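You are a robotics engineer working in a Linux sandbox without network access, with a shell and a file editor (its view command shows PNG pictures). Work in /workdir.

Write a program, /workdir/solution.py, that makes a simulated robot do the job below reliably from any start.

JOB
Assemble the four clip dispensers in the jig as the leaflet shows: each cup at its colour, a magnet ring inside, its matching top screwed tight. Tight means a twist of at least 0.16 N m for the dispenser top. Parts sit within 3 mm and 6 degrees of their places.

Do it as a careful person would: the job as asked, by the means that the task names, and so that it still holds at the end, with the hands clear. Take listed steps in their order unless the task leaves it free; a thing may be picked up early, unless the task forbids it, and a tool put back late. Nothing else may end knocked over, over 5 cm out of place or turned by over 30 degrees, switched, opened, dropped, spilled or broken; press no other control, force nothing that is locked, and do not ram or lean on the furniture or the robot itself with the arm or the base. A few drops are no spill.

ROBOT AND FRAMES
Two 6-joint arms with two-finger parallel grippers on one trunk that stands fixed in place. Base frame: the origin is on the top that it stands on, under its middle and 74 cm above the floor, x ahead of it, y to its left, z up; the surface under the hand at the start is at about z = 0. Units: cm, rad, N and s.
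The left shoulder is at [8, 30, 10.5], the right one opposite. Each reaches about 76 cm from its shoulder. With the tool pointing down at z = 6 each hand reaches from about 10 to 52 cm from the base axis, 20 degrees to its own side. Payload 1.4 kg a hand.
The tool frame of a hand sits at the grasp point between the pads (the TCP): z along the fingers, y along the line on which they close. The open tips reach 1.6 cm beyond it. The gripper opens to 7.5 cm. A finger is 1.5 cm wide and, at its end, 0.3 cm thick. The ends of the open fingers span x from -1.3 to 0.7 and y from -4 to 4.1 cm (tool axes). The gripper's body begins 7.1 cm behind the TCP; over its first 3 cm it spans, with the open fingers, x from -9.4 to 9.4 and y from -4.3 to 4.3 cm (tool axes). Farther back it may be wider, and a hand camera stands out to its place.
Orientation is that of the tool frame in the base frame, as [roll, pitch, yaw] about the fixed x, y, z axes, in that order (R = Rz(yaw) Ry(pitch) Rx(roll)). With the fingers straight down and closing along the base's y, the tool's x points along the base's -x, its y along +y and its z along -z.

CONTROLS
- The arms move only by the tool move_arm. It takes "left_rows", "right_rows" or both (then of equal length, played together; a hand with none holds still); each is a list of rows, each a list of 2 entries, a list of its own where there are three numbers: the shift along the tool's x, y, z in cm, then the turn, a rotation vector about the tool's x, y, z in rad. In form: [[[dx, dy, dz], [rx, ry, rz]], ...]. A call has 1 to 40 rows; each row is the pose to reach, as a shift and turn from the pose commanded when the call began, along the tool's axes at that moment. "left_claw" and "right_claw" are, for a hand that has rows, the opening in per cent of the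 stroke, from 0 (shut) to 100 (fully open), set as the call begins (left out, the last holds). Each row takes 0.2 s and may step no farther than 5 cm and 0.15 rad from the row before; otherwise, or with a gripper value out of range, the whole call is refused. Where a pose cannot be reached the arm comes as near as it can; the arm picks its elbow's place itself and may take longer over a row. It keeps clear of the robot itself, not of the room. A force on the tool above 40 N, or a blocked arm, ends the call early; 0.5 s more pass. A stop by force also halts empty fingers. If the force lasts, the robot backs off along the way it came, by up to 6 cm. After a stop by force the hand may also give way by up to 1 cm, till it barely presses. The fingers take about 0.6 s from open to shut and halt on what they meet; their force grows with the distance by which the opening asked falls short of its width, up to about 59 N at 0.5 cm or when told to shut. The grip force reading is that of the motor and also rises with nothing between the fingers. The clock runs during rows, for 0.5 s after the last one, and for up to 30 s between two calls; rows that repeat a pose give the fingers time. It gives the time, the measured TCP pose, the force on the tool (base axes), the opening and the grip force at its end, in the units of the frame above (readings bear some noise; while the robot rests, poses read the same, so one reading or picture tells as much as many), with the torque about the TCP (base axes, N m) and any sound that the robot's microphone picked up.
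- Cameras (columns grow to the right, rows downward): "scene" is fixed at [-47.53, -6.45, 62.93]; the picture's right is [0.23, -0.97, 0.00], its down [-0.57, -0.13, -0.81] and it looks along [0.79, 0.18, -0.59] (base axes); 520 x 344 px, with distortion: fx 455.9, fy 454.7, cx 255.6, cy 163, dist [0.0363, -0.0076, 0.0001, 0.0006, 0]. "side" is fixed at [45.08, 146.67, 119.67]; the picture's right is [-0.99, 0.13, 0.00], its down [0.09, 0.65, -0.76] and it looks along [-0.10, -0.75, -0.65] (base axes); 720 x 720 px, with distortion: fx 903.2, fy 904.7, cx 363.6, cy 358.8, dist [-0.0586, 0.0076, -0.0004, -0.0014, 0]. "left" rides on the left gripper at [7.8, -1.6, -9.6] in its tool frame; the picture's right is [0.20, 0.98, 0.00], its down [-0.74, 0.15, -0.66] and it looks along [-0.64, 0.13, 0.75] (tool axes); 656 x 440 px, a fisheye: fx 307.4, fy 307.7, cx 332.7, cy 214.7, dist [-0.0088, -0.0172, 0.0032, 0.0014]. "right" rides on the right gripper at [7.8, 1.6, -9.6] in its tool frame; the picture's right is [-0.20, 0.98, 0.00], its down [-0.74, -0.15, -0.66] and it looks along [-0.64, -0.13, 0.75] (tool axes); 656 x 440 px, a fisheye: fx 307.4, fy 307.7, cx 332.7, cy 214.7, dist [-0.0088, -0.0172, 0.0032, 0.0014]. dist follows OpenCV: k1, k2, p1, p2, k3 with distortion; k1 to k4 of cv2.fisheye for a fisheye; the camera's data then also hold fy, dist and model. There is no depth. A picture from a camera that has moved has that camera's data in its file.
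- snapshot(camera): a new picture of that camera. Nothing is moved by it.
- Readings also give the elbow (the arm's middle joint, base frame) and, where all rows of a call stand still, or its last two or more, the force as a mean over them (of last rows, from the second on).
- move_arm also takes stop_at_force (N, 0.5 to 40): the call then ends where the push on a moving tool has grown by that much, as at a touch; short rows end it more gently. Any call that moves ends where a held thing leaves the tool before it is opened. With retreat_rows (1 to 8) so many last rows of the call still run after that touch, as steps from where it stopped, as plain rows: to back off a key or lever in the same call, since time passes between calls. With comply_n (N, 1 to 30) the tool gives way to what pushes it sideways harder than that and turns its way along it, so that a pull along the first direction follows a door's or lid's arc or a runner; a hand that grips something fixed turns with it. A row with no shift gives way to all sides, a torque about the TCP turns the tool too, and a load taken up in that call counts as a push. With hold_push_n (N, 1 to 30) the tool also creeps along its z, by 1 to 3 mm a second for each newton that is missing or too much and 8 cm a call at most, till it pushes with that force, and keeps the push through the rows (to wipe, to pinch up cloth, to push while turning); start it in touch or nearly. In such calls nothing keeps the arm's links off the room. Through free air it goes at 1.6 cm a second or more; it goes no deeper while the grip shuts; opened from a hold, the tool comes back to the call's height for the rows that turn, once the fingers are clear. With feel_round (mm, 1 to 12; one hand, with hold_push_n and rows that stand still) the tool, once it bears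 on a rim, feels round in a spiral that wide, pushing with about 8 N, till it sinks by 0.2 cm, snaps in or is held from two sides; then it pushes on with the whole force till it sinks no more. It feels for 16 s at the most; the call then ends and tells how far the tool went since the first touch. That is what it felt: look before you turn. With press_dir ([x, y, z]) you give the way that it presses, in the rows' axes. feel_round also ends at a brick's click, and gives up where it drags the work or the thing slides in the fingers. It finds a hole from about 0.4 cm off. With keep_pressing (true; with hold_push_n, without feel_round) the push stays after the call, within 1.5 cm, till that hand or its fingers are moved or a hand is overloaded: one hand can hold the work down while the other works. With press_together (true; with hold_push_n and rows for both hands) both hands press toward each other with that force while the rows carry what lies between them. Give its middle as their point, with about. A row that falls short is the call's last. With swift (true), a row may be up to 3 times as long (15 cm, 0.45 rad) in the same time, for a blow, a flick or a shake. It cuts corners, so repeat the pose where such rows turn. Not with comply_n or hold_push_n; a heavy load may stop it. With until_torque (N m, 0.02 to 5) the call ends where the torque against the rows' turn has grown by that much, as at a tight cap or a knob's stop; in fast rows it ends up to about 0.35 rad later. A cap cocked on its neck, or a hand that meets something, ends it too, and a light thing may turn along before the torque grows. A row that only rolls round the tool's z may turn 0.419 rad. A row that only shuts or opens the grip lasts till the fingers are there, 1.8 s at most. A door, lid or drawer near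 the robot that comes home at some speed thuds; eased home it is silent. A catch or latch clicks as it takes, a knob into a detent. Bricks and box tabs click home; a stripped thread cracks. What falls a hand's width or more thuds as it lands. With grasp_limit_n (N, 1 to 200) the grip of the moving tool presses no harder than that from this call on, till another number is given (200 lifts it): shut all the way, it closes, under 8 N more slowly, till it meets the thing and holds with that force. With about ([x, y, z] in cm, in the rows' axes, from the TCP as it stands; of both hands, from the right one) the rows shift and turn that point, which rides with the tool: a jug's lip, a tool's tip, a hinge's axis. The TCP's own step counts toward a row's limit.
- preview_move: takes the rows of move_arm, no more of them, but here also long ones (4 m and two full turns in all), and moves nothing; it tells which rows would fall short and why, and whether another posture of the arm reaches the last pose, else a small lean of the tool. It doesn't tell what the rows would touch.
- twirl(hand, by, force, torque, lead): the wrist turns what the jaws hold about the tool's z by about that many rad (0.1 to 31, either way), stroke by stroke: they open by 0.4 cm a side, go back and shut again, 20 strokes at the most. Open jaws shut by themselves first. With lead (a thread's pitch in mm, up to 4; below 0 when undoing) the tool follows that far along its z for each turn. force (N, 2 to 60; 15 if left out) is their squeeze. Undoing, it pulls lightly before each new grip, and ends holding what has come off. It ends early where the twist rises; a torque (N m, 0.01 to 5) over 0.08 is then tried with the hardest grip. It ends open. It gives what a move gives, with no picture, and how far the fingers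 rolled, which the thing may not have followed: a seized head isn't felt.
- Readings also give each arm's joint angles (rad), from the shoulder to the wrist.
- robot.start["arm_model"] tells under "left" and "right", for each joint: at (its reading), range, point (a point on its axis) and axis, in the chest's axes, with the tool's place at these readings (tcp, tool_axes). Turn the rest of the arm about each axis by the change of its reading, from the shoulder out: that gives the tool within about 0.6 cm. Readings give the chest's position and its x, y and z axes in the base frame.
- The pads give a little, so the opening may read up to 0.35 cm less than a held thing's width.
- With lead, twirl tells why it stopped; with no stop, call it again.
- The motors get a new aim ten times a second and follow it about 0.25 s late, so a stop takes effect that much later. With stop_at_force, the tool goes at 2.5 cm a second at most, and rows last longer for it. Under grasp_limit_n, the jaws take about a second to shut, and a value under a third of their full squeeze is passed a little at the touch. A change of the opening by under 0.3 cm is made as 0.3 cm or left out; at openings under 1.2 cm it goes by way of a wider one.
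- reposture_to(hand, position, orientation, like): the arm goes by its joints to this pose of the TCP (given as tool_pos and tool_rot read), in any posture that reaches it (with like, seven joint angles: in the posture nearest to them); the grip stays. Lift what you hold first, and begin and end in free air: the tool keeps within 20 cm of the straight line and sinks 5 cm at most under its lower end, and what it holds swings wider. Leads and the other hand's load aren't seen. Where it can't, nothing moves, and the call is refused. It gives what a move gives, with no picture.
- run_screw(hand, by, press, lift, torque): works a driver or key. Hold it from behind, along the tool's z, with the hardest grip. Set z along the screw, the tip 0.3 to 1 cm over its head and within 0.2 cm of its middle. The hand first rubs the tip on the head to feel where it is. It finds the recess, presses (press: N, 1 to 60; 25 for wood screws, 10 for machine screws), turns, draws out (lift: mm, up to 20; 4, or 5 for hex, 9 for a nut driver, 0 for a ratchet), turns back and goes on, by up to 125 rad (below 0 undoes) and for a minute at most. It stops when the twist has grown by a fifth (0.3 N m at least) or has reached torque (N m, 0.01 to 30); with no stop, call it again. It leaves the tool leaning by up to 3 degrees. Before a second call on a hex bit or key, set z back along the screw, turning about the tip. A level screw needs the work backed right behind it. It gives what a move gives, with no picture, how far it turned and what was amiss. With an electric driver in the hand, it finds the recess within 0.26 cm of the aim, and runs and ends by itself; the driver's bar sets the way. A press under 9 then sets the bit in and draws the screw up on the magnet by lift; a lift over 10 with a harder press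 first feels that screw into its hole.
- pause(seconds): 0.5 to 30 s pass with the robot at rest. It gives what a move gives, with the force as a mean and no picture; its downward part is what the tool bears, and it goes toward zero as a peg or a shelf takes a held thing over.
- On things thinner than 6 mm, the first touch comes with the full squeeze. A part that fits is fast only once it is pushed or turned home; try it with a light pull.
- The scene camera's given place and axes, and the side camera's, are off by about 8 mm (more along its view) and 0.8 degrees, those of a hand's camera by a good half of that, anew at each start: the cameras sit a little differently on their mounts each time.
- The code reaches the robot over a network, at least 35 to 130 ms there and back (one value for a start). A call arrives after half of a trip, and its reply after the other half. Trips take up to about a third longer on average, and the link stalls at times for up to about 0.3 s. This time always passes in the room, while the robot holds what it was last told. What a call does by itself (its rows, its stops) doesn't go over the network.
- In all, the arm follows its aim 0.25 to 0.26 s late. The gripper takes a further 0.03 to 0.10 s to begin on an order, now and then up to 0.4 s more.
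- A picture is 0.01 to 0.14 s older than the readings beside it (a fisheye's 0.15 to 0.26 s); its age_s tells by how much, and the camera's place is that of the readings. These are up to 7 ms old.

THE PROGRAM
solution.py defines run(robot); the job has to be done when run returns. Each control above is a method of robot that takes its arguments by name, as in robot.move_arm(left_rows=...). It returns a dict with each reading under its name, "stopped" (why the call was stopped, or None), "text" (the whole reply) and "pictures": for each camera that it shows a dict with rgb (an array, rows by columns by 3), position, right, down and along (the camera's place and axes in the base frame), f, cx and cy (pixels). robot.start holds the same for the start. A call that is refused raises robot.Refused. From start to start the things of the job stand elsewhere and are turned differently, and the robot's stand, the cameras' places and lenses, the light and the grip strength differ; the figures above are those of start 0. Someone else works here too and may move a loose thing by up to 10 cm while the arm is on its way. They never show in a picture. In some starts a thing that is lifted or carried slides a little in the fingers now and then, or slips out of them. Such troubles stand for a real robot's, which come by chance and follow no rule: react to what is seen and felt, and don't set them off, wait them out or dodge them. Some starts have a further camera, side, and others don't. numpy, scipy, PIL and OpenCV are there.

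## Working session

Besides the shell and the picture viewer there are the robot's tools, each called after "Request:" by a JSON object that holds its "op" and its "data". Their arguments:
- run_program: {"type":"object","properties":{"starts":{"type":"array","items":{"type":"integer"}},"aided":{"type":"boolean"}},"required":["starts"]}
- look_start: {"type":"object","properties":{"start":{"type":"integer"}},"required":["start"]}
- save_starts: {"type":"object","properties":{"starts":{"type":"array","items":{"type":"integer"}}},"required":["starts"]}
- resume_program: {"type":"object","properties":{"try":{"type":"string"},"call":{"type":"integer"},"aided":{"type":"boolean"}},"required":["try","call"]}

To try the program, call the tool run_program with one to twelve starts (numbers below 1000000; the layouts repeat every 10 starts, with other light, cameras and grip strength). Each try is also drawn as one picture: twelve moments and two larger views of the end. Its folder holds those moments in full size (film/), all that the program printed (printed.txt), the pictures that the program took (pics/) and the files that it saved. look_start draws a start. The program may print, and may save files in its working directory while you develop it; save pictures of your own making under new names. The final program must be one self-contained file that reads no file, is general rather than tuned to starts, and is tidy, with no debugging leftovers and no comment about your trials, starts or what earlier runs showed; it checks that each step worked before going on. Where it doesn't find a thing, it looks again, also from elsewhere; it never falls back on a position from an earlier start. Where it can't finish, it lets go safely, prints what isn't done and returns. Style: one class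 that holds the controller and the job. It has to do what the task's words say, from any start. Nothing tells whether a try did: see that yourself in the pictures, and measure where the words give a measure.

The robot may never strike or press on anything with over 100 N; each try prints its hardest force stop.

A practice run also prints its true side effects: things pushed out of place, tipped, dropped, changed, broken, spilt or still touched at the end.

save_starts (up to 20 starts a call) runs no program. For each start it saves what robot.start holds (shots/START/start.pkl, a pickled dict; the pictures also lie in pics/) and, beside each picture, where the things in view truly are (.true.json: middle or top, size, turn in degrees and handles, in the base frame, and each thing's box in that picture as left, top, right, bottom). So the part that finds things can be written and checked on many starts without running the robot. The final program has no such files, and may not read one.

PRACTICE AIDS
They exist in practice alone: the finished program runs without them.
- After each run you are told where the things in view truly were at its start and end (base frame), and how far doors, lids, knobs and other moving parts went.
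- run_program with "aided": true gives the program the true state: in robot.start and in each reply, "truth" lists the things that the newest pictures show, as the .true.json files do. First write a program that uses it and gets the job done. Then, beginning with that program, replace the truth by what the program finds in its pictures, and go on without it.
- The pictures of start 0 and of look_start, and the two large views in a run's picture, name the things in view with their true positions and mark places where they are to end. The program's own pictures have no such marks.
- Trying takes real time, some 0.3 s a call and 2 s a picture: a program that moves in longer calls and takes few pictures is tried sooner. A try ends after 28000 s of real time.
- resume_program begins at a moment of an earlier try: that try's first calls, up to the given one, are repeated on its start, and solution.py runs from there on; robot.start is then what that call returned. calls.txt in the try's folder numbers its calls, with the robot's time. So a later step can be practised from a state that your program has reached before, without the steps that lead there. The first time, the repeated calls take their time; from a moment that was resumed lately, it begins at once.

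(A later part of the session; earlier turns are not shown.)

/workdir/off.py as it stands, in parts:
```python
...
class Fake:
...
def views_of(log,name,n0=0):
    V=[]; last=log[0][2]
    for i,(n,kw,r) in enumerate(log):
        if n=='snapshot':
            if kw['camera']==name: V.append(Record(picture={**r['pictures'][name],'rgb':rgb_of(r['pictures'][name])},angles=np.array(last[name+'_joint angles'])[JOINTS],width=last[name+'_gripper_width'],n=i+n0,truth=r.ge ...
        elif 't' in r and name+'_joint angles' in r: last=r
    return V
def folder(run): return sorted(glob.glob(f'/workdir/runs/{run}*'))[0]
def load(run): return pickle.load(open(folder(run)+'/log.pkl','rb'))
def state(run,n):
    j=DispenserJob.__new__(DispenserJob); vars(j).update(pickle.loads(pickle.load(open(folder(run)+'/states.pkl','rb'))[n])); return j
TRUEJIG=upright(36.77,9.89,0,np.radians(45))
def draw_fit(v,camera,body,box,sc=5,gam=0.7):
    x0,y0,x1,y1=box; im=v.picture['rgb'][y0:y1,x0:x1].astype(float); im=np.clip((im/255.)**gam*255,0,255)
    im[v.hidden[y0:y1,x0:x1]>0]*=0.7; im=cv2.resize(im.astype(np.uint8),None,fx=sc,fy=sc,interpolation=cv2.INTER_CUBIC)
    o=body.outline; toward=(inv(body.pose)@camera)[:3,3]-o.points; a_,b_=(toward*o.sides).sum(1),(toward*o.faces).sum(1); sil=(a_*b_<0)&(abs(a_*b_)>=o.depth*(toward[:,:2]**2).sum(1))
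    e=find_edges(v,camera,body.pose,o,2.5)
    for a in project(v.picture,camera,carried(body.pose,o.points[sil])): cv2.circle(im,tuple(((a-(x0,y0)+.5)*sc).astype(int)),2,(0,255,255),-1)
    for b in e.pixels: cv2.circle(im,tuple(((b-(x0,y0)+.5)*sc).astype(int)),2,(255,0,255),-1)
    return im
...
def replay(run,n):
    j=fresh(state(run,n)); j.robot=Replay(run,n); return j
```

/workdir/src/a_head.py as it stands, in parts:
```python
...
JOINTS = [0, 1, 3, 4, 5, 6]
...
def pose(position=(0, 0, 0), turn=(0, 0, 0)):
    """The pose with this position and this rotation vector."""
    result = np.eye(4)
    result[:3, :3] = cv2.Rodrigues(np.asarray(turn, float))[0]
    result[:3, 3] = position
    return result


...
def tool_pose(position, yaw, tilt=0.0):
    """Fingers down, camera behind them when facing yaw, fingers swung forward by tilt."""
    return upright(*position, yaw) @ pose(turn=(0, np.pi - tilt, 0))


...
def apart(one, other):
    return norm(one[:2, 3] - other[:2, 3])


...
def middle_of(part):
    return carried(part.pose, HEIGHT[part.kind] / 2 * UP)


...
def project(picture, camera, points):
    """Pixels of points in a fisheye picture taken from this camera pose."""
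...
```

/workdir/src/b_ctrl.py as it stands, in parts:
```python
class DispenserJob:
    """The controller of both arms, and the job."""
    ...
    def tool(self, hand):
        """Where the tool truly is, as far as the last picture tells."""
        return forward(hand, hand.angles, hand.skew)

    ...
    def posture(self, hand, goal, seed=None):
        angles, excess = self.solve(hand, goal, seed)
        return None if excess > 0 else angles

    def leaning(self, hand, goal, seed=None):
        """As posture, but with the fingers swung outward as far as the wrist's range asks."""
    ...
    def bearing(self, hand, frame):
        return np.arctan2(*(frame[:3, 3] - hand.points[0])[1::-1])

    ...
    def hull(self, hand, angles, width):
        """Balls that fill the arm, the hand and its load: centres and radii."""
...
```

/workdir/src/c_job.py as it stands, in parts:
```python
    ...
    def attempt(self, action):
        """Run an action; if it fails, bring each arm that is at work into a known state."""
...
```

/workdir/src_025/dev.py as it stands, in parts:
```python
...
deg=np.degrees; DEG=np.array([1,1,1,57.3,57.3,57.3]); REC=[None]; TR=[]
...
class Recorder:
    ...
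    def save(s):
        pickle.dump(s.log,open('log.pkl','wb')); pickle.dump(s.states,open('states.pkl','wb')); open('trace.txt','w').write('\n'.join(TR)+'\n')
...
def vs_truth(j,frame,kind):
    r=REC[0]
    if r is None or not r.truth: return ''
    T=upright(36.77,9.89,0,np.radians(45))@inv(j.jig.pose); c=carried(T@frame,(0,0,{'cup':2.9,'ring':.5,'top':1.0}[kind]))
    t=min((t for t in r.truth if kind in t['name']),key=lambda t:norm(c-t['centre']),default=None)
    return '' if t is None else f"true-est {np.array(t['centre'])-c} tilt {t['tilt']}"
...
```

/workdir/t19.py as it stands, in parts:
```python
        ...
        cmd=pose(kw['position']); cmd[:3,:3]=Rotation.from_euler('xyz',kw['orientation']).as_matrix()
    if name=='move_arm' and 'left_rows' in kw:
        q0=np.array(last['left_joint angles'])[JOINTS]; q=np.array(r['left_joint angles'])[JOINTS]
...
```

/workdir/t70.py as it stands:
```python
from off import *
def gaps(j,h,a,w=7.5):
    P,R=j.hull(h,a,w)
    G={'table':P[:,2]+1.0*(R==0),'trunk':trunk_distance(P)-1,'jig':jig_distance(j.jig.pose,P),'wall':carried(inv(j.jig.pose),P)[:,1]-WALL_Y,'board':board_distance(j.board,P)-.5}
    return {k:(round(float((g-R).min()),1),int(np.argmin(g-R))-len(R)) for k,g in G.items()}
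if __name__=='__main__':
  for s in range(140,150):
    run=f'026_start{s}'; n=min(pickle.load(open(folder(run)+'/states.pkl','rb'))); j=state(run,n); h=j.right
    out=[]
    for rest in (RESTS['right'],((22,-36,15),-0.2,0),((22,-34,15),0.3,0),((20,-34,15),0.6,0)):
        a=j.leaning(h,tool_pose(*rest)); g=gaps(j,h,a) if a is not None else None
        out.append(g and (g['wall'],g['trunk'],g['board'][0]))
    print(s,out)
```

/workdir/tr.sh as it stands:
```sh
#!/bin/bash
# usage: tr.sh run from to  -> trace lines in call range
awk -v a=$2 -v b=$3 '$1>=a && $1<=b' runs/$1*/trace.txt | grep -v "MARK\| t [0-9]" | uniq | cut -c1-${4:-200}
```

```bash
cd /workdir && grep -n "PICK\|TROUBLE\|DROP\|SET DOWN\|OVER\| placed\| ring \| new " runs/026_start140/trace.txt | sed -n 1,200p | awk -F: '{print $2}' | cut -c1-135 | awk '$1>=270 && $1<=700'
```

```text
275 OVER cup green 0.00
280 DROP cup green [32.49  9.14  4.77] jig [-3.88  2.57  4.77] left 2.05 of 17.65
283 TROUBLE test drop
286 SET DOWN [22.85 18.49] -34.39 lean 0.00 slant 6.01
295 PICK left cup green [22.93 18.62] yaw -34.20 tilt 6.88 room 1.57 cost 0.00
304 OVER cup green 0.00
315  placed True 52/0.85 [-0.01  0.07  0.   -0.   -0.    0.  ]
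315 PICK left cup red [40.6  40.96] yaw -39.68 tilt 29.22 room 1.15 cost 17.07
318 TROUBLE the cup is no longer where it was
321   new cup red [43.9  38.74] -149.24 z 2.41 lean 90.12 62 0.81 []
321 PICK left cup red [43.9  38.74] yaw 30.76 tilt 44.12 room 1.56 cost 5.53
346 TROUBLE the left hand does not line up
351 PICK left cup red [43.05 39.79] yaw 45.72 tilt 36.67 room 1.41 cost 6.68
375 TROUBLE the left hand does not line up
380   new cup red [49.57 49.37] 24.66 z 0.41 lean 16.09 60 0.55 [([43.0, 40.0], np.float64(0.46))]
380 PICK left cup red [49.57 49.37] yaw 24.66 tilt 14.32 room 3.03 cost 4.07
383 TROUBLE the cup is no longer where it was
390   new cup red [43.41 39.52] -141.51 z 2.46 lean 93.24 79 0.70 []
390 PICK left cup red [43.41 39.52] yaw 38.49 tilt 36.67 room 1.41 cost 7.83
399 SET DOWN [42.5  38.43] 102.97 lean 0.00 slant -54.32
405 PICK left cup red [42.58 38.94] yaw 13.36 tilt 6.88 room 3.06 cost 0.00
415 OVER cup red 0.00
418 DROP cup red [43.25 27.01  4.79] jig [16.39  7.46  4.79] left 8.45 of 15.03
421 TROUBLE test drop
424   new cup red [38.42 27.57] 65.73 z 0.10 lean 0.32 81 0.98 []
424 PICK left cup red [38.42 27.57] yaw -24.27 tilt 6.88 room 1.52 cost 0.17
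433 OVER cup red 0.00
444  placed True 55/0.90 [ 0.03  0.04  0.   -0.   -0.   -0.  ]
444 PICK left ring black [34.01 28.05] yaw -4.01 tilt 6.88 room 1.32 cost 0.00
453 OVER ring black 0.00
456 DROP ring black [40.12 21.3   9.  ] jig [10.13  5.67  9.  ] left 6.26 of 26.37
459 TROUBLE test drop
462   new ring black [27.32 13.  ] -47.82 z 2.14 lean 19.79 29 0.56 []
462 PICK left ring black [32.74 17.39] yaw -25.28 tilt 6.88 room 1.32 cost 0.00
471 OVER ring black 0.00
484  ring 24 1.00 [0.02 0.   0.04 0.53 1.05 0.  ]
484 PICK left ring black [36.98 22.04] yaw -14.45 tilt 6.88 room 1.31 cost 0.00
495 OVER ring black 0.00
496 DROP ring black [31.39 17.49  8.85] jig [1.28 9.21 8.85] left 8.70 of 24.54
499 TROUBLE test drop
502   new ring black [31.4  17.57] -0.00 z -0.00 lean 0.00 55 1.00 []
502   new ring black [39.68 21.32] -22.99 z 0.57 lean 26.89 34 0.74 [([27.0, 13.0], np.float64(0.19)), ([31.0, 18.0], np.float64(1.0)),
502 PICK left ring black [39.68 21.32] yaw -44.59 tilt 6.88 room 0.16 cost -21.65
519 SET DOWN [35.52 25.65] -8.42 lean 0.00 slant 37.40
525 PICK left ring black [31.41 17.56] yaw -26.12 tilt 6.88 room 1.31 cost 0.00
534 OVER ring black 0.00
547  ring 24 1.00 [0.03 0.02 0.02 0.25 0.59 0.  ]
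547 PICK left ring black [35.79 25.61] yaw -8.41 tilt 6.88 room 1.31 cost 0.00
556 OVER ring black 0.00
559 DROP ring black [33.1   7.6   8.83] jig [-4.55  1.05  8.83] left 0.74 of 16.79
562 TROUBLE test drop
565   new ring black [33.04  7.6 ] -145.91 z 6.77 lean 0.38 33 0.62 []
565 PICK left ring black [33.04  7.6 ] yaw -39.67 tilt 6.88 room 0.75 cost -28.18
574 OVER ring black 0.00
583  ring 24 1.00 [-0.04 -0.04  0.01  0.33  0.34  0.  ]
583 PICK left ring black [26.53 11.16] yaw -42.57 tilt 6.88 room 1.32 cost 0.04
592 OVER ring black 0.00
595 DROP ring black [22.7   7.13  8.78] jig [-12.19   8.13   8.78] left 7.93 of 17.41
598 TROUBLE test drop
601   new ring black [22.78  7.19] -0.00 z -0.00 lean 0.00 52 0.95 []
601 PICK left ring black [22.78  7.19] yaw -53.69 tilt 6.88 room 1.32 cost 0.00
610 OVER ring black 0.00
619  ring 24 1.00 [-0.04 -0.05  0.01  0.14  0.31  0.  ]
620 PICK left top blue [15.47 11.42] yaw -63.01 tilt 6.88 room 1.43 cost 0.00
629 OVER top blue 35.00
632 DROP top blue [40.02 13.3  10.49] jig [ 4.37  0.12 10.49] left 0.82 of 20.60
635 TROUBLE test drop
638   new top blue [40.07 13.32] -2.12 z 6.33 lean 0.75 66 0.97 []
638 PICK left top blue [40.07 13.32] yaw -26.11 tilt 6.88 room 3.42 cost -29.91
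647 OVER top blue 35.00
657 TROUBLE the top rests on the cup's rim
661 OVER top blue 35.00
675 TROUBLE the top rests on the cup's rim
679 OVER top blue 35.00
689 TROUBLE the top rests on the cup's rim
693 OVER top blue 35.00
```

```bash
cd /workdir && ./tr.sh 026_start140 618 660 210 | grep -v "line_up\|travel\| via\|held \[" | head -70
```

```text
619   look 165/0.99 ty62/0.91 cy23/0.61 cg19/0.50 [-0.01  0.02 -0.03  0.03 -0.05  0.1 ]
619  ring 24 1.00 [-0.04 -0.05  0.01  0.14  0.31  0.  ]
619    TRUTH c[46.3,19.4,3.8]/0 r[33.5,6.7,6.8]/180 c[39.9,13.1,3.8]/0 r[39.9,13.2,6.8]/0 c[33.5,6.7,3.8]/0 r[46.4,19.4,6.8]/0 c[27.2,0.3,3.8]/0 r[27.2,0.3,6.8]/0
620   preview every row is in reach
620 PICK left top blue [15.47 11.42] yaw -63.01 tilt 6.88 room 1.43 cost 0.00
622   look 195/0.97 tb68/1.00 [-0.07 -0.    0.03 -0.12 -0.26  0.01]
624   look 165/0.93 tb64/0.96 [ 0.07  0.03 -0.01 -0.07 -0.04  0.15]
626   look 145/0.92 tb58/0.87 [-0.04 -0.03  0.04  0.07  0.08 -0.09]
626  at grasp [-0.12 -0.1  -0.07 -0.15  0.03  0.12]
627  closed 4.49 34.90
629   load 49 0.94 [ 0.08  0.01 -0.14 -0.23  0.03  0.03] 1
629   look 164/0.94  [-0.04  0.02  0.02  0.18  0.21 -0.08]
629    TRUTH c[46.3,19.4,3.8]/0 r[33.5,6.7,6.8]/180 c[39.9,13.1,3.8]/0 r[39.9,13.2,6.8]/0 c[33.5,6.7,3.8]/0 r[46.4,19.4,6.8]/0 c[27.2,0.3,3.8]/0 r[27.2,0.3,6.8]/0
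629 OVER top blue 35.00
631   load 50 0.96 [-0.03  0.    0.03  0.09 -0.83 -0.01] 1
631   look 141/1.00 cg18/0.47 [ 0.15  0.02  0.27 -0.72 -0.21  0.06]
632 DROP top blue [40.02 13.3  10.49] jig [ 4.37  0.12 10.49] left 0.82 of 20.60
635 TROUBLE test drop
638   look 82/0.96 rb26/1.00 [ 0.09  0.1  -0.1   0.1   0.11  0.05]
638   new top blue [40.07 13.32] -2.12 z 6.33 lean 0.75 66 0.97 []
638    TRUTH c[46.3,19.4,3.8]/0 r[33.5,6.7,6.8]/180 c[39.9,13.1,3.8]/0 r[39.9,13.2,6.8]/0 c[33.5,6.7,3.8]/0 r[46.4,19.4,6.8]/0 c[27.2,0.3,3.8]/0 r[27.2,0.3,6.8]/0 t[39.9,13.1,7.2]/0
638 PICK left top blue [40.07 13.32] yaw -26.11 tilt 6.88 room 3.42 cost -29.91
640   look 91/1.00 tb68/1.00 cy15/0.65 cr16/0.55 [-0.01  0.06  0.05  0.06 -0.21  0.15]
642   look 88/1.00 tb64/0.94 cg18/0.47 cr15/0.62 [-0.04 -0.03  0.03 -0.14 -0.01 -0.2 ]
644   look 90/1.00 tb63/0.93 cg19/0.50 cr16/0.70 [ 0.03  0.06 -0.06  0.07  0.02  0.14]
644  at grasp [ 0.06 -0.05 -0.09  0.89 -0.46  0.04]
645  closed 4.62 34.60
647   load 54 0.96 [ 0.04  0.06  0.07  0.   -0.15 -0.01] 1
647   look 91/1.00 cg20/0.53 cr17/0.49 rb18/1.00 [ 0.04 -0.02  0.02 -0.03 -0.11  0.  ]
647    TRUTH c[46.3,19.4,3.8]/0 r[33.5,6.7,6.8]/180 c[39.8,13.2,5.1]/0 r[39.8,13.2,8.1]/0 c[33.5,6.7,3.8]/0 r[46.4,19.4,6.8]/0 c[27.2,0.3,3.8]/0 r[27.2,0.3,6.8]/0 t[39.8,13.2,8.5]/0
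647 OVER top blue 35.00
649   load 55 0.96 [-0.    0.01  0.   -0.29  0.1   0.03] 1
649   look 83/1.00 cg16/0.52 rb26/1.00 [-0.09 -0.11 -0.07 -0.04  0.02 -0.15]
651   load 51 0.91 [ 0.   -0.   -0.01 -0.05  0.12  0.01] 1
651   look 82/1.00 cg21/0.55 rb25/1.00 [-0.01  0.02  0.04  0.08  0.15 -0.1 ]
653   load 50 0.89 [-0.   -0.    0.    0.11 -0.16 -0.01] 1
653   look 82/1.00 cg20/0.56 rb25/1.00 [-0.03 -0.02 -0.   -0.1   0.16 -0.07]
655   load 52 0.93 [-0.   -0.    0.    0.12  0.01 -0.03] 1
655   look 82/1.00 cg17/0.52 rb25/1.00 [ 0.03 -0.02  0.01  0.01 -0.02  0.05]
657   load 50 0.89 [-0.02 -0.    0.02  0.05 -0.53 -0.02] 1
657   look 82/1.00 cg18/0.55 rb25/1.00 [ 0.    0.03  0.13 -0.05 -0.28  0.14]
657  load at [40.11 13.37  7.41] 0.81 [-3.1, 0.0, 8.6]
657 TROUBLE the top rests on the cup's rim
```

```bash
cd /workdir && ./tr.sh 026_start141 140 235 190 | grep -v "look \|TRUTH\|  load\|held \[" | awk '!/line_up [2-8]/' | head -60
```

```text
146  placed True 53/0.88 [-0.04  0.05  0.   -0.   -0.   -0.  ]
146 TROUBLE no cup can be reached
149 TROUBLE no cup can be reached
152 travel left [37.49 70.43 13.  ] 55 short -0.07 zmax 13.12
155 travel left [35.18 75.11 13.  ] 15 short -8.97 zmax 13.54
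157 travel left [42.59 69.33 13.  ] 27 short -8.97 zmax 13.29
159 travel left [44. 42. 14.] 15 short -9.61 zmax 14.07
161 travel left [24. 38. 14.] 12 short -7.80 zmax 14.18
163 travel left [28. 34. 16.] 8 short -7.94 zmax 15.94
165   new cup blue [32.37 25.35] -154.05 z 2.71 lean 91.32 60 0.68 []
166   preview every row is in reach
166 PICK left cup blue [32.37 25.35] yaw 25.95 tilt 44.12 room 1.15 cost 7.79
166 travel left [25.24 23.09  6.14] 24 short -0.20 zmax 15.85
170  line_up 0 miss [ 0.15 -0.1  -0.06 -4.   -1.34  3.36] h 0.50 rest tilt 1.68 [ 0.    1.77  0.   -0.04  0.63  4.58]
172  line_up 1 miss [ 0.06  0.18  0.01  0.03 -0.18  5.02] h 0.89 rest tilt 2.84 [0.   2.51 0.   0.87 1.48 5.77]
188  line_up 9 miss [0.08 0.23 0.04 2.92 3.5  6.88] h 1.19 rest tilt 9.06 [0.   4.25 0.   1.79 0.37 9.08]
190 TROUBLE the left hand does not line up
192 PICK right cup blue [29.15 28.78] yaw 74.95 tilt 44.12 room 1.15 cost 6.16
192 travel left [28. 36. 16.] 31 short 0.08 zmax 16.47
193 travel right [26.31 22.01  5.98] 39 short -0.20 zmax 16.45
198  line_up 0 miss [ 0.03  0.04 -0.01 -1.57 -3.38 -4.34] h 0.59 rest tilt 6.08 [ 0.    0.61  0.   -0.22  1.21  4.45]
200  line_up 1 miss [-0.21 -0.22  0.03 -1.3  -1.68 -2.37] h 1.04 rest tilt 3.84 [0.   0.78 0.   0.92 0.26 2.83]
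216  line_up 9 miss [ 0.24 -0.19  0.01  1.61  0.11 -5.35] h 1.12 rest tilt 1.32 [0.   1.19 0.   0.59 2.35 5.95]
218 TROUBLE the right hand does not line up
223 PICK left cup blue [32.92 25.88] yaw 25.39 tilt 44.12 room 0.73 cost 8.91
223 travel right [ 25. -36.  15.] 47 short 0.16 zmax 19.98
224 STOP None | t: 493.8 left_tool_pos: [28.18, 36.71, 16.46] left_tool_rot: [3.096, 0.094, -2.993] left_wrist_force: [0.4, 0.3, 0.6] left_ft_torque: [0.02, -0.04, 0.01] left_gripper_width: 
225 TROUBLE the right arm was stopped: out of reach
228   new cup yellow [22.74  4.51] 69.83 z 2.26 lean 88.98 31 0.72 []
228 PICK left cup blue [32.92 25.88] yaw 25.39 tilt 14.32 room 0.76 cost 9.89
228 travel right [ 25. -36.  15.] 42 short 0.15 zmax 19.92
229 STOP None | t: 503.3 left_tool_pos: [28.18, 36.71, 16.47] left_tool_rot: [3.096, 0.094, -2.993] left_wrist_force: [0.3, 0.4, 0.0] left_ft_torque: [0.0, -0.01, 0.0] left_gripper_width: 7.
230 TROUBLE the right arm was stopped: out of reach
233 PICK left cup blue [32.84 25.83] yaw 26.08 tilt 44.12 room 0.73 cost 9.82
233 travel right [ 25. -36.  15.] 42 short 0.19 zmax 19.91
234 STOP None | t: 513.3 left_tool_pos: [28.18, 36.71, 16.47] left_tool_rot: [3.096, 0.096, -2.993] left_wrist_force: [0.9, 0.4, 0.6] left_ft_torque: [0.0, -0.03, 0.0] left_gripper_width: 7.
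235 TROUBLE the right arm was stopped: out of reach
```

```bash
cd /workdir && cat > t71.py <<'E'
# replay from a mark and draw the target's fit at each look:  t71.py run mark upto
from off import *
run,n,upto=sys.argv[1],int(sys.argv[2]),int(sys.argv[3]); kind,tint=sys.argv[4:6]; every=int(sys.argv[6]) if len(sys.argv)>6 else 1
j=replay(run,n); ims=[]; look0=DispenserJob.look
def look(self,hand):
    v=look0(self,hand); k=self.robot.n
    P=[p for p in self.loose if (p.kind,p.tint)==(kind,tint)]
    if P:
        p=min(P,key=lambda p:apart(p.pose,v.tool)); cam=v.tool@v.mount; c=np.clip(project(v.picture,cam,middle_of(p)).astype(int),130,(525,309))
        im=draw_fit(v,cam,p,(c[0]-130,c[1]-130,c[0]+130,c[1]+130),2); im=cv2.resize(im,(390,390),interpolation=cv2.INTER_AREA); cv2.putText(im,f"{k} {getattr(p,'stat','')}",(2,14),0,.5,(255,255,255),1); ims.append(im)
        print(k,p.seen,getattr(p,'stat',''),middle_of(p).round(2),'ax',p.pose[:3,2].round(2),vs_truth(self,pose(middle_of(p)-(0,0,{'cup':2.9,'ring':.5,'top':1.}[kind])),kind))
    if k>=upto: raise EOFError('done')
    return v
DispenserJob.look=look
try:
    while True: j.attempt(j.advance)
except EOFError as e: print(e)
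ims=ims[::every][:12]
while len(ims)%4: ims.append(ims[0]*0)
save('v/a.png',np.vstack([np.hstack(ims[i:i+4]) for i in range(0,len(ims),4)]))
E
python3 t71.py 026_start141 165 190 cup blue 3 | cut -c1-150
```

```text
168 True 78/0.90 [29.61 24.1   2.91] ax [-0.89 -0.45 -0.03] true-est [ 0.05  0.08 -0.11] tilt 92
170 True 53/0.90 [29.54 24.14  2.61] ax [-0.87 -0.48  0.1 ] true-est [0.12 0.03 0.19] tilt 92
172 True 51/0.96 [29.55 24.24  2.52] ax [-0.83 -0.54  0.13] true-est [ 0.1  -0.07  0.28] tilt 92
174 True 48/0.94 [29.49 24.44  2.47] ax [-0.78 -0.61  0.14] true-est [ 0.17 -0.27  0.33] tilt 92
176 True 39/0.78 [29.4  24.6   2.42] ax [-0.73 -0.67  0.16] true-est [ 0.25 -0.42  0.38] tilt 92
178 True 36/0.69 [29.36 24.86  2.31] ax [-0.67 -0.72  0.19] true-est [ 0.29 -0.68  0.49] tilt 92
180 True 26/0.53 [29.16 25.06  2.28] ax [-0.63 -0.76  0.18] true-est [ 0.49 -0.89  0.52] tilt 92
182 True 31/0.60 [28.89 25.37  2.19] ax [-0.56 -0.8   0.19] true-est [ 0.46 -0.8   0.51] tilt 92
184 True 31/0.61 [28.7  25.39  2.11] ax [-0.49 -0.84  0.21] true-est [ 0.65 -0.73  0.59] tilt 92
186 False 30/0.39 [28.7  25.39  2.11] ax [-0.49 -0.84  0.21] true-est [ 0.45 -0.13  0.19] tilt 92
diverged at 187: reposture_to vs move_arm
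```

View /workdir/v/a.png

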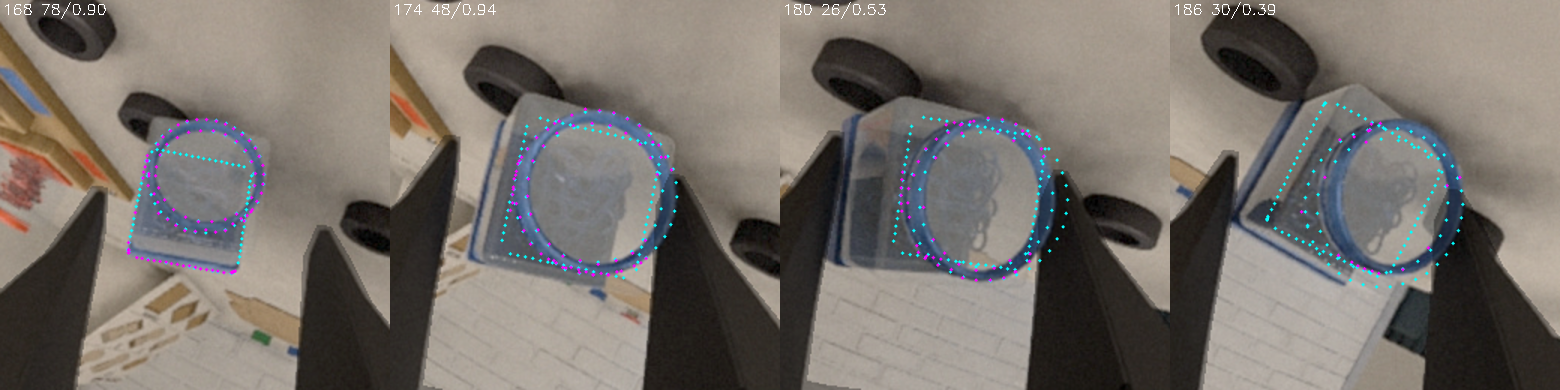

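```bash
cd /workdir && for s in 140 143 144 145 146 147 148 149; do echo "== $s"; grep "PICK\|TROUBLE\|SET DOWN\|OVER\|STOP" runs/026_start$s/trace.txt | grep -B1 "no free way\|STOP" | grep -v "^--" | cut -c1-118 | awk 'NR<=10'; done
```

```text
== 140
51 OVER cup yellow 0.00
52 STOP stopped in row 17 (left hand): the held thing left the tool; the commanded pose is now the measured one | t: 1
262 PICK left cup green [33.31 37.19] yaw 13.92 tilt 6.88 room 3.08 cost 0.00
262 TROUBLE the left arm has no free way
265 STOP None | t: 528.9 left_tool_pos: [26.58, 35.1, 8.22] left_tool_rot: [3.119, 1.028, -2.845] left_wrist_force: [0
861 SET DOWN [31.31 21.38] -18.86 lean 0.00 slant 6.43
865 STOP stopped in row 1 (left hand): the force on the tool passed its limit at 40 N (the readings are from after the
== 143
392 PICK right cup red [40.68 31.25] yaw 35.56 tilt 44.12 room 1.15 cost 7.43
393 TROUBLE the right arm has no free way
393 PICK right cup red [40.68 31.25] yaw 35.56 tilt 44.12 room 1.15 cost 8.43
393 TROUBLE the right arm has no free way
465 PICK right cup red [39.98 33.6 ] yaw 66.59 tilt 51.57 room 1.15 cost 8.51
466 TROUBLE the right arm has no free way
466 PICK right cup red [39.98 33.6 ] yaw 66.59 tilt 51.57 room 1.15 cost 9.51
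466 TROUBLE the right arm has no free way
466 PICK right cup red [39.98 33.6 ] yaw 66.59 tilt 51.57 room 1.15 cost 10.51
466 TROUBLE the right arm has no free way
== 144
185 SET DOWN [17.24 13.2 ] 165.41 lean 90.00 slant 92.28
188 STOP None | t: 358.7 left_tool_pos: [27.94, 35.98, 15.92] left_tool_rot: [-3.135, 0.065, -2.96] left_wrist_force: 
228 PICK left cup yellow [18.64  8.91] yaw -17.96 tilt 44.12 room 1.15 cost 6.08
230 TROUBLE the left arm has no free way
== 145
74 OVER cup yellow 0.00
77 STOP stopped in row 10 (left hand): the held thing left the tool; the commanded pose is now the measured one | t: 1
583 PICK right top yellow [15.69  8.54] yaw 85.65 tilt 44.12 room 1.92 cost 5.39
583 TROUBLE the left arm has no free way
== 146
336 PICK left cup green [35.12 32.94] yaw 8.10 tilt 6.88 room 3.07 cost 0.00
336 TROUBLE the left arm has no free way
660 PICK right ring black [-21.05 -11.51] yaw -138.17 tilt -22.92 room 1.82 cost 3.39
661 TROUBLE the right arm has no free way
661 PICK right ring black [-21.05 -11.51] yaw 53.21 tilt 36.67 room 1.54 cost 3.77
661 TROUBLE the right arm has no free way
661 PICK right ring black [-21.05 -11.51] yaw -138.17 tilt -22.92 room 1.82 cost 4.39
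661 TROUBLE the right arm has no free way
661 PICK right ring black [-21.05 -11.51] yaw 53.21 tilt 36.67 room 1.54 cost 4.77
661 TROUBLE the right arm has no free way
== 147
228 PICK right cup yellow [20.49  8.68] yaw 132.19 tilt 36.67 room 1.15 cost 14.74
229 TROUBLE the right arm has no free way
300 PICK right cup yellow [24.74 11.93] yaw 3.10 tilt 44.12 room 1.15 cost 8.51
300 TROUBLE the left arm has no free way
314 PICK right cup yellow [24.87 10.43] yaw -0.64 tilt 44.12 room 1.24 cost 6.01
315 TROUBLE the right arm has no free way
336 PICK right cup yellow [24.96 12.28] yaw 18.92 tilt 36.67 room 1.37 cost 6.78
336 TROUBLE the left arm has no free way
811 SET DOWN [31.37 21.68] -18.13 lean 0.00 slant 0.92
815 STOP stopped in row 1 (left hand): the force on the tool passed its limit at 40 N (the readings are from after the
== 148
177 PICK left cup red [37.67 26.88] yaw -15.80 tilt 44.12 room 1.54 cost 5.96
177 TROUBLE the left arm has no free way
184 TROUBLE the cup is no longer where it was
187 STOP None | t: 430.9 left_tool_pos: [27.95, 30.02, 8.78] left_tool_rot: [3.105, 0.803, 2.829] left_wrist_force: [0
== 149
36 SET DOWN [32.71 22.19] -16.27 lean 0.00 slant 7.23
40 STOP None | t: 90.5 left_tool_pos: [33.89, 22.26, 5.55] left_tool_rot: [3.094, 0.234, 2.803] left_wrist_force: [0.2
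199 PICK left cup green [32.07 12.63] yaw -29.60 tilt 44.12 room 0.95 cost 6.90
199 TROUBLE the left arm has no free way
270 PICK right cup yellow [24.93 10.94] yaw 18.16 tilt 29.22 room 0.68 cost 10.20
270 TROUBLE the left arm has no free way
301 PICK right cup yellow [25.88  8.61] yaw 13.09 tilt 36.67 room 1.40 cost 5.82
302 TROUBLE the right arm has no free way
```

```bash
cd /workdir && cat > t72.py <<'E'
from off import *
for s in range(140,150):
    L=load(f'026_start{s}'); seen=0
    for i,(n,kw,r) in enumerate(L):
        if n=='move_arm' and 'out of reach' in r['text'] and seen<2:
            seen+=1; h='left' if 'left_rows' in kw else 'right'; t=r['text']; k=t.find('out of reach'); k0=t.rfind('\n',0,k)
            print(s,i,h,len(kw[h+'_rows']),t[k0+1:k+200].split('\n')[0][:260],deg(np.array(L[i-1][2].get(h+'_joint angles',[0]*7))[JOINTS]).round(),deg(np.array(r[h+'_joint angles'])[JOINTS]).round())
j=state('026_start140',18) if 0 else DispenserJob(Fake(L[0][2])); print(deg(j.left.limits).round().tolist())
E
python3 t72.py
```

```text
140 265 left 9 left hand out of reach, approached as far as the arm can: row 5 (row 5: the arm would meet the robot's body; short by 0.4 cm and 0.0 rad) [-10. -52. 165.  10.  97.   4.] [ -8. -65. 162.  25.  99.   5.]
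141 224 right 40 right hand out of reach, approached as far as the arm can: row 6 (row 6: the arm would meet the other arm; short by 2.2 cm and 0.0 rad) [0. 0. 0. 0. 0. 0.] [ 84.  42.  54.  56. 132.  39.]
141 229 right 40 right hand out of reach, approached as far as the arm can: row 1 (row 1: the arm would meet the other arm; short by 2.1 cm and 0.052 rad) [0. 0. 0. 0. 0. 0.] [ 84.  42.  54.  56. 133.  40.]
144 188 right 11 right hand out of reach, approached as far as the arm can: row 8 (row 8: the arm would meet the robot's body; short by 0.3 cm and 0.0 rad) [0. 0. 0. 0. 0. 0.] [ 85.  43.  67.  69.  88. -83.]
148 187 left 9 left hand out of reach, approached as far as the arm can: row 9 (row 9: the arm would meet the robot's body; short by 0.9 cm and 0.035 rad) [ -5. -36. 153.  19.  76. -16.] [ -9. -45. 150.  32.  73. -19.]
149 40 left 1 left hand out of reach, approached as far as the arm can: row 1 (row 1: the arm can't take that pose from this posture; short by 0.0 cm and 0.07 rad) [ 17.   3. 117.  47.  92.  -2.] [ 17.   3. 117.  47.  92.  -2.]
[[-148.0, 173.0], [-88.0, 118.0], [2.0, 175.0], [-88.0, 88.0], [2.0, 178.0], [-118.0, 118.0]]
```

```bash
cd /workdir && ./tr.sh 026_start149 30 46 200 | grep -v "TRUTH" ; python3 - <<'E'
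from off import *
L=load('026_start149')
for i in (39,40,41): 
    n,kw,r=L[i]; print(i,n,str(kw)[:150] if len(kw.get('left_rows',[]))<2 else len(kw['left_rows']),r['text'][-330:].replace('\n',' | '))
E
```

```text
30   load 71 0.93 [-0.    0.   -0.    0.   -0.03 -0.05] 1
30   look 116/0.98 cy55/0.93 rb37/0.73 [ 0.13  0.05  0.07  0.17 -0.21  0.16]
30      held [0.17 0.06 3.78] true-est [ 0.09  0.   -0.06] tilt 0
30 travel left [46.3  19.48  7.77] 28 short -0.06 zmax 7.72
31 DROP cup red [42.33 20.29  3.94] jig [11.28  3.74  3.94] left 4.19 of 32.03
34 TROUBLE test drop
36   load 10 0.12 [0.58 0.12 2.29 2.17 7.26 0.72] 5
36   look 154/0.87 cb88/0.94 cy91/0.89 rb43/0.77 [ 0.25  0.32 -0.13  0.14 -0.01 -0.24]
36      held [0.17 0.06 3.78] true-est [-1.1   1.16 -2.46] tilt 23
36 SET DOWN [32.71 22.19] -16.27 lean 0.00 slant 7.23
36 travel left [32.4  22.22  5.27] 28 short -0.12 zmax 7.90
38   load 14 0.17 [-0.32  0.13  2.01  1.05  1.57  0.16] 5
38   look 131/1.00 rb27/0.87 cy20/0.49 [ 0.01 -0.14  0.11  0.26 -0.16  0.15]
38      held [0.17 0.06 3.78] true-est [-1.91  0.63 -2.15] tilt 9
39  down [ 1.65 -0.16  1.82 -0.58 -3.9  -0.1 ]
40 STOP None | t: 90.5 left_tool_pos: [33.89, 22.26, 5.55] left_tool_rot: [3.094, 0.234, 2.803] left_wrist_force: [0.2, -0.3, -0.7] left_mean force: [0.13, 0.05, 0.4] left_ft_torque: [-0.04, 0.0, 0.0]
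41 TROUBLE the left arm was stopped: out of reach
46   look 210/1.00 rb15/0.88 rb43/0.83 [-0.14 -0.16 -0.13 -0.23 -0.   -0.25]
46   new cup red [31.93 22.67] 74.01 z 0.03 lean 0.02 81 0.93 []
46 PICK left cup red [31.93 22.67] yaw -15.99 tilt 6.88 room 3.07 cost 0.00
46 travel left [31.06 22.91  8.66] 4 short -0.08 zmax 9.32
39 move_arm 14 ht_gripper_width: 7.49 | right_gripper_force: 0.1 | right_joint angles: [-0.276, -0.093, 0.0, 1.824, 1.47, 1.562, -0.051] | right_elbow: [5.6, -29.88, 36.8] | left joints allow a turn about the tool's z of: [2.094, -2.094] | chest position: [-0.01, -0.01, 10.51] | chest axes: [[1.0, 0.0, 0.0002], [0.0, 1.0, 0.0001], [-0.0002, -0.0001, 1.0]]
40 move_arm {'left_claw': 84.53333333333333, 'left_rows': [[[0.0, 0.0, 2.220446049250313e-16], [1.5212071669873594e-18, 1.3495924425476492e-17, -2.474449776570102 .02, 0.02] | right_gripper_width: 7.49 | right_gripper_force: 0.0 | right_joint angles: [-0.276, -0.093, 0.0, 1.824, 1.47, 1.562, -0.051] | right_elbow: [5.6, -29.88, 36.8] | left joints allow a turn about the tool's z of: [2.094, -2.094] | chest position: [-0.01, -0.01, 10.51] | chest axes: [[1.0, 0.0, 0.0], [0.0, 1.0, 0.0], [0.0, 0.0, 1.0]]
41 reposture_to {'hand': 'left', 'position': [33.897702896925765, 22.255988378047398, 5.570109805389055], 'orientation': [3.0943408080532455, 0.2338107717125406, 2.80 15] | right_wrist_force: [-0.6, 0.1, 0.5] | right_ft_torque: [0.0, -0.02, 0.0] | right_gripper_width: 7.49 | right_gripper_force: 0.1 | right_joint angles: [-0.276, -0.093, 0.0, 1.824, 1.47, 1.562, -0.051] | right_elbow: [5.6, -29.88, 36.8] | chest position: [-0.01, -0.01, 10.51] | chest axes: [[1.0, 0.0, 0.0], [0.0, 1.0, 0.0], [0.0, 0.0, 1.0]]
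```

```bash
cd /workdir && cat > t73.py <<'E'
from off import *
from scipy.spatial.distance import cdist
from t70 import gaps
def between(j,al,ar):
    P,R=j.hull(j.left,al,7.5); Q,S=j.hull(j.right,ar,7.5); return (cdist(P,Q)-R[:,None]-S).min()
L=load('026_start141'); S=sorted(pickle.load(open(folder('026_start141')+'/states.pkl','rb'))); j=state('026_start141',228)
for i in (224,229,234): r=L[i][2]; print('blocked at',between(j,*(np.array(r[h+'_joint angles'])[JOINTS] for h in ('left','right'))).round(1))
j=state('026_start142',18); j.jig.pose=TRUEJIG; j.left.skew=j.right.skew=np.eye(4)
W=[tool_pose((26,-19,1.5),j.bearing(j.left,pose((26,-19,0))),.38),tool_pose((10,-18,1.5),-1.8,.5),tool_pose((33,-11,1.5),-1,.12),tool_pose((18,-14,1.5),-1.3,.12),tool_pose((17,-10,8),-1.3,.12)]
A=[j.leaning(j.left,w) for w in W]
for rest in [((25,-36,15),-.2,0),((22,-34,15),.3,0),((22,-38,15),0,0),((20,-40,15),0,0),((22,-40,15),.4,0),((20,-44,15),0,0),((20,-44,15),.4,0),((18,-46,15),0,0),((24,-36,15),.4,0),((24,-38,15),.6,0),((20,-42,15),-.3,0)]:
    a=j.leaning(j.right,tool_pose(*rest)); 
    if a is None: print(rest,None); continue
    g=gaps(j,j.right,a); print(rest,'wall',g['wall'][0],'trunk',g['trunk'][0],'left',[round(float(between(j,b,a)),1) for b in A],deg(a).round())
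E
python3 t73.py
```

```text
blocked at 3.1
blocked at 3.2
blocked at 3.2
((25, -36, 15), -0.2, 0) wall 0.2 trunk 9.1 left [2.8, 7.0, 9.3, 4.3, 6.8] [-16.  -6. 105.  81.  90.  -5.]
((22, -34, 15), 0.3, 0) wall 5.9 trunk 7.3 left [-1.3, 7.0, 7.1, 0.8, 5.5] [ -8. -15. 112.  83.  90. -25.]
((22, -38, 15), 0, 0) wall 1.2 trunk 8.5 left [4.6, 9.6, 10.7, 4.8, 9.2] [-21. -11. 109.  82.  90. -21.]
((20, -40, 15), 0, 0) wall 0.9 trunk 7.8 left [6.6, 11.3, 13.3, 6.8, 11.1] [-29. -13. 111.  83.  90. -29.]
((22, -40, 15), 0.4, 0) wall 1.2 trunk 8.5 left [3.5, 11.5, 11.4, 6.0, 10.5] [-22. -12. 109.  82.  90. -45.]
((20, -44, 15), 0, 0) wall -2.1 trunk 9.8 left [10.6, 11.1, 16.9, 10.7, 12.5] [-37.  -9. 107.  82.  90. -37.]
((20, -44, 15), 0.4, 0) wall -0.6 trunk 9.0 left [7.5, 11.1, 15.7, 9.2, 12.3] [-34. -11. 109.  82.  90. -57.]
((18, -46, 15), 0, 0) wall -2.2 trunk 9.7 left [12.6, 10.9, 19.5, 12.7, 12.8] [-44.  -9. 107.  82.  90. -44.]
((24, -36, 15), 0.4, 0) wall 3.2 trunk 9.2 left [0.3, 9.7, 7.2, 3.1, 7.7] [-11. -10. 108.  82.  90. -34.]
((24, -38, 15), 0.6, 0) wall 2.5 trunk 9.2 left [0.5, 11.3, 9.2, 4.1, 8.4] [-14. -10. 108.  82.  90. -49.]
((20, -42, 15), -0.3, 0) wall -1.5 trunk 8.6 left [9.9, 11.0, 17.3, 8.7, 12.4] [-36. -10. 108.  82.  90. -19.]
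```

```bash
cd /workdir && cat >> t73.py <<'E'
R=[]
for rest in product(range(14,26,2),range(-42,-30,2),(13,15,17),(-.6,-.3,0,.3),(0,.15)):
    rest=(rest[:3],*rest[3:]); a=j.posture(j.right,tool_pose(*rest))
    if a is None: continue
    g=gaps(j,j.right,a); l=min(between(j,b,a) for b in A); R.append((round(min(g['wall'][0],g['trunk'][0],l),1),rest,g['wall'][0],g['trunk'][0],round(l,1),deg(a).round().tolist()))
for r in sorted(R)[-8:]: print(r)
E
python3 t73.py | tail -8
```

```text
(np.float64(4.9), ((16, -38, 17), -0.6, 0.15), 6.3, 6.1, np.float64(4.9), [-38.0, -28.0, 114.0, 85.0, 89.0, -4.0])
(5.0, ((14, -42, 17), -0.3, 0.15), 5.0, 5.4, np.float64(9.5), [-52.0, -25.0, 113.0, 85.0, 85.0, -35.0])
(5.0, ((16, -40, 15), -0.3, 0.15), 5.0, 5.3, np.float64(7.2), [-42.0, -27.0, 118.0, 81.0, 86.0, -24.0])
(5.0, ((16, -40, 17), -0.3, 0.15), 5.0, 5.8, np.float64(7.6), [-42.0, -26.0, 113.0, 85.0, 86.0, -24.0])
(5.0, ((16, -38, 17), -0.3, 0.15), 6.5, 5.0, np.float64(5.8), [-36.0, -28.0, 114.0, 86.0, 87.0, -19.0])
(np.float64(5.2), ((18, -38, 17), -0.3, 0.15), 5.2, 6.8, np.float64(5.2), [-32.0, -25.0, 113.0, 84.0, 88.0, -15.0])
(5.3, ((14, -40, 17), -0.6, 0.15), 6.2, 5.3, np.float64(7.3), [-49.0, -28.0, 114.0, 86.0, 88.0, -15.0])
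(np.float64(5.3), ((18, -38, 17), 0, 0.15), 5.5, 5.7, np.float64(5.3), [-30.0, -25.0, 113.0, 85.0, 86.0, -30.0])
```

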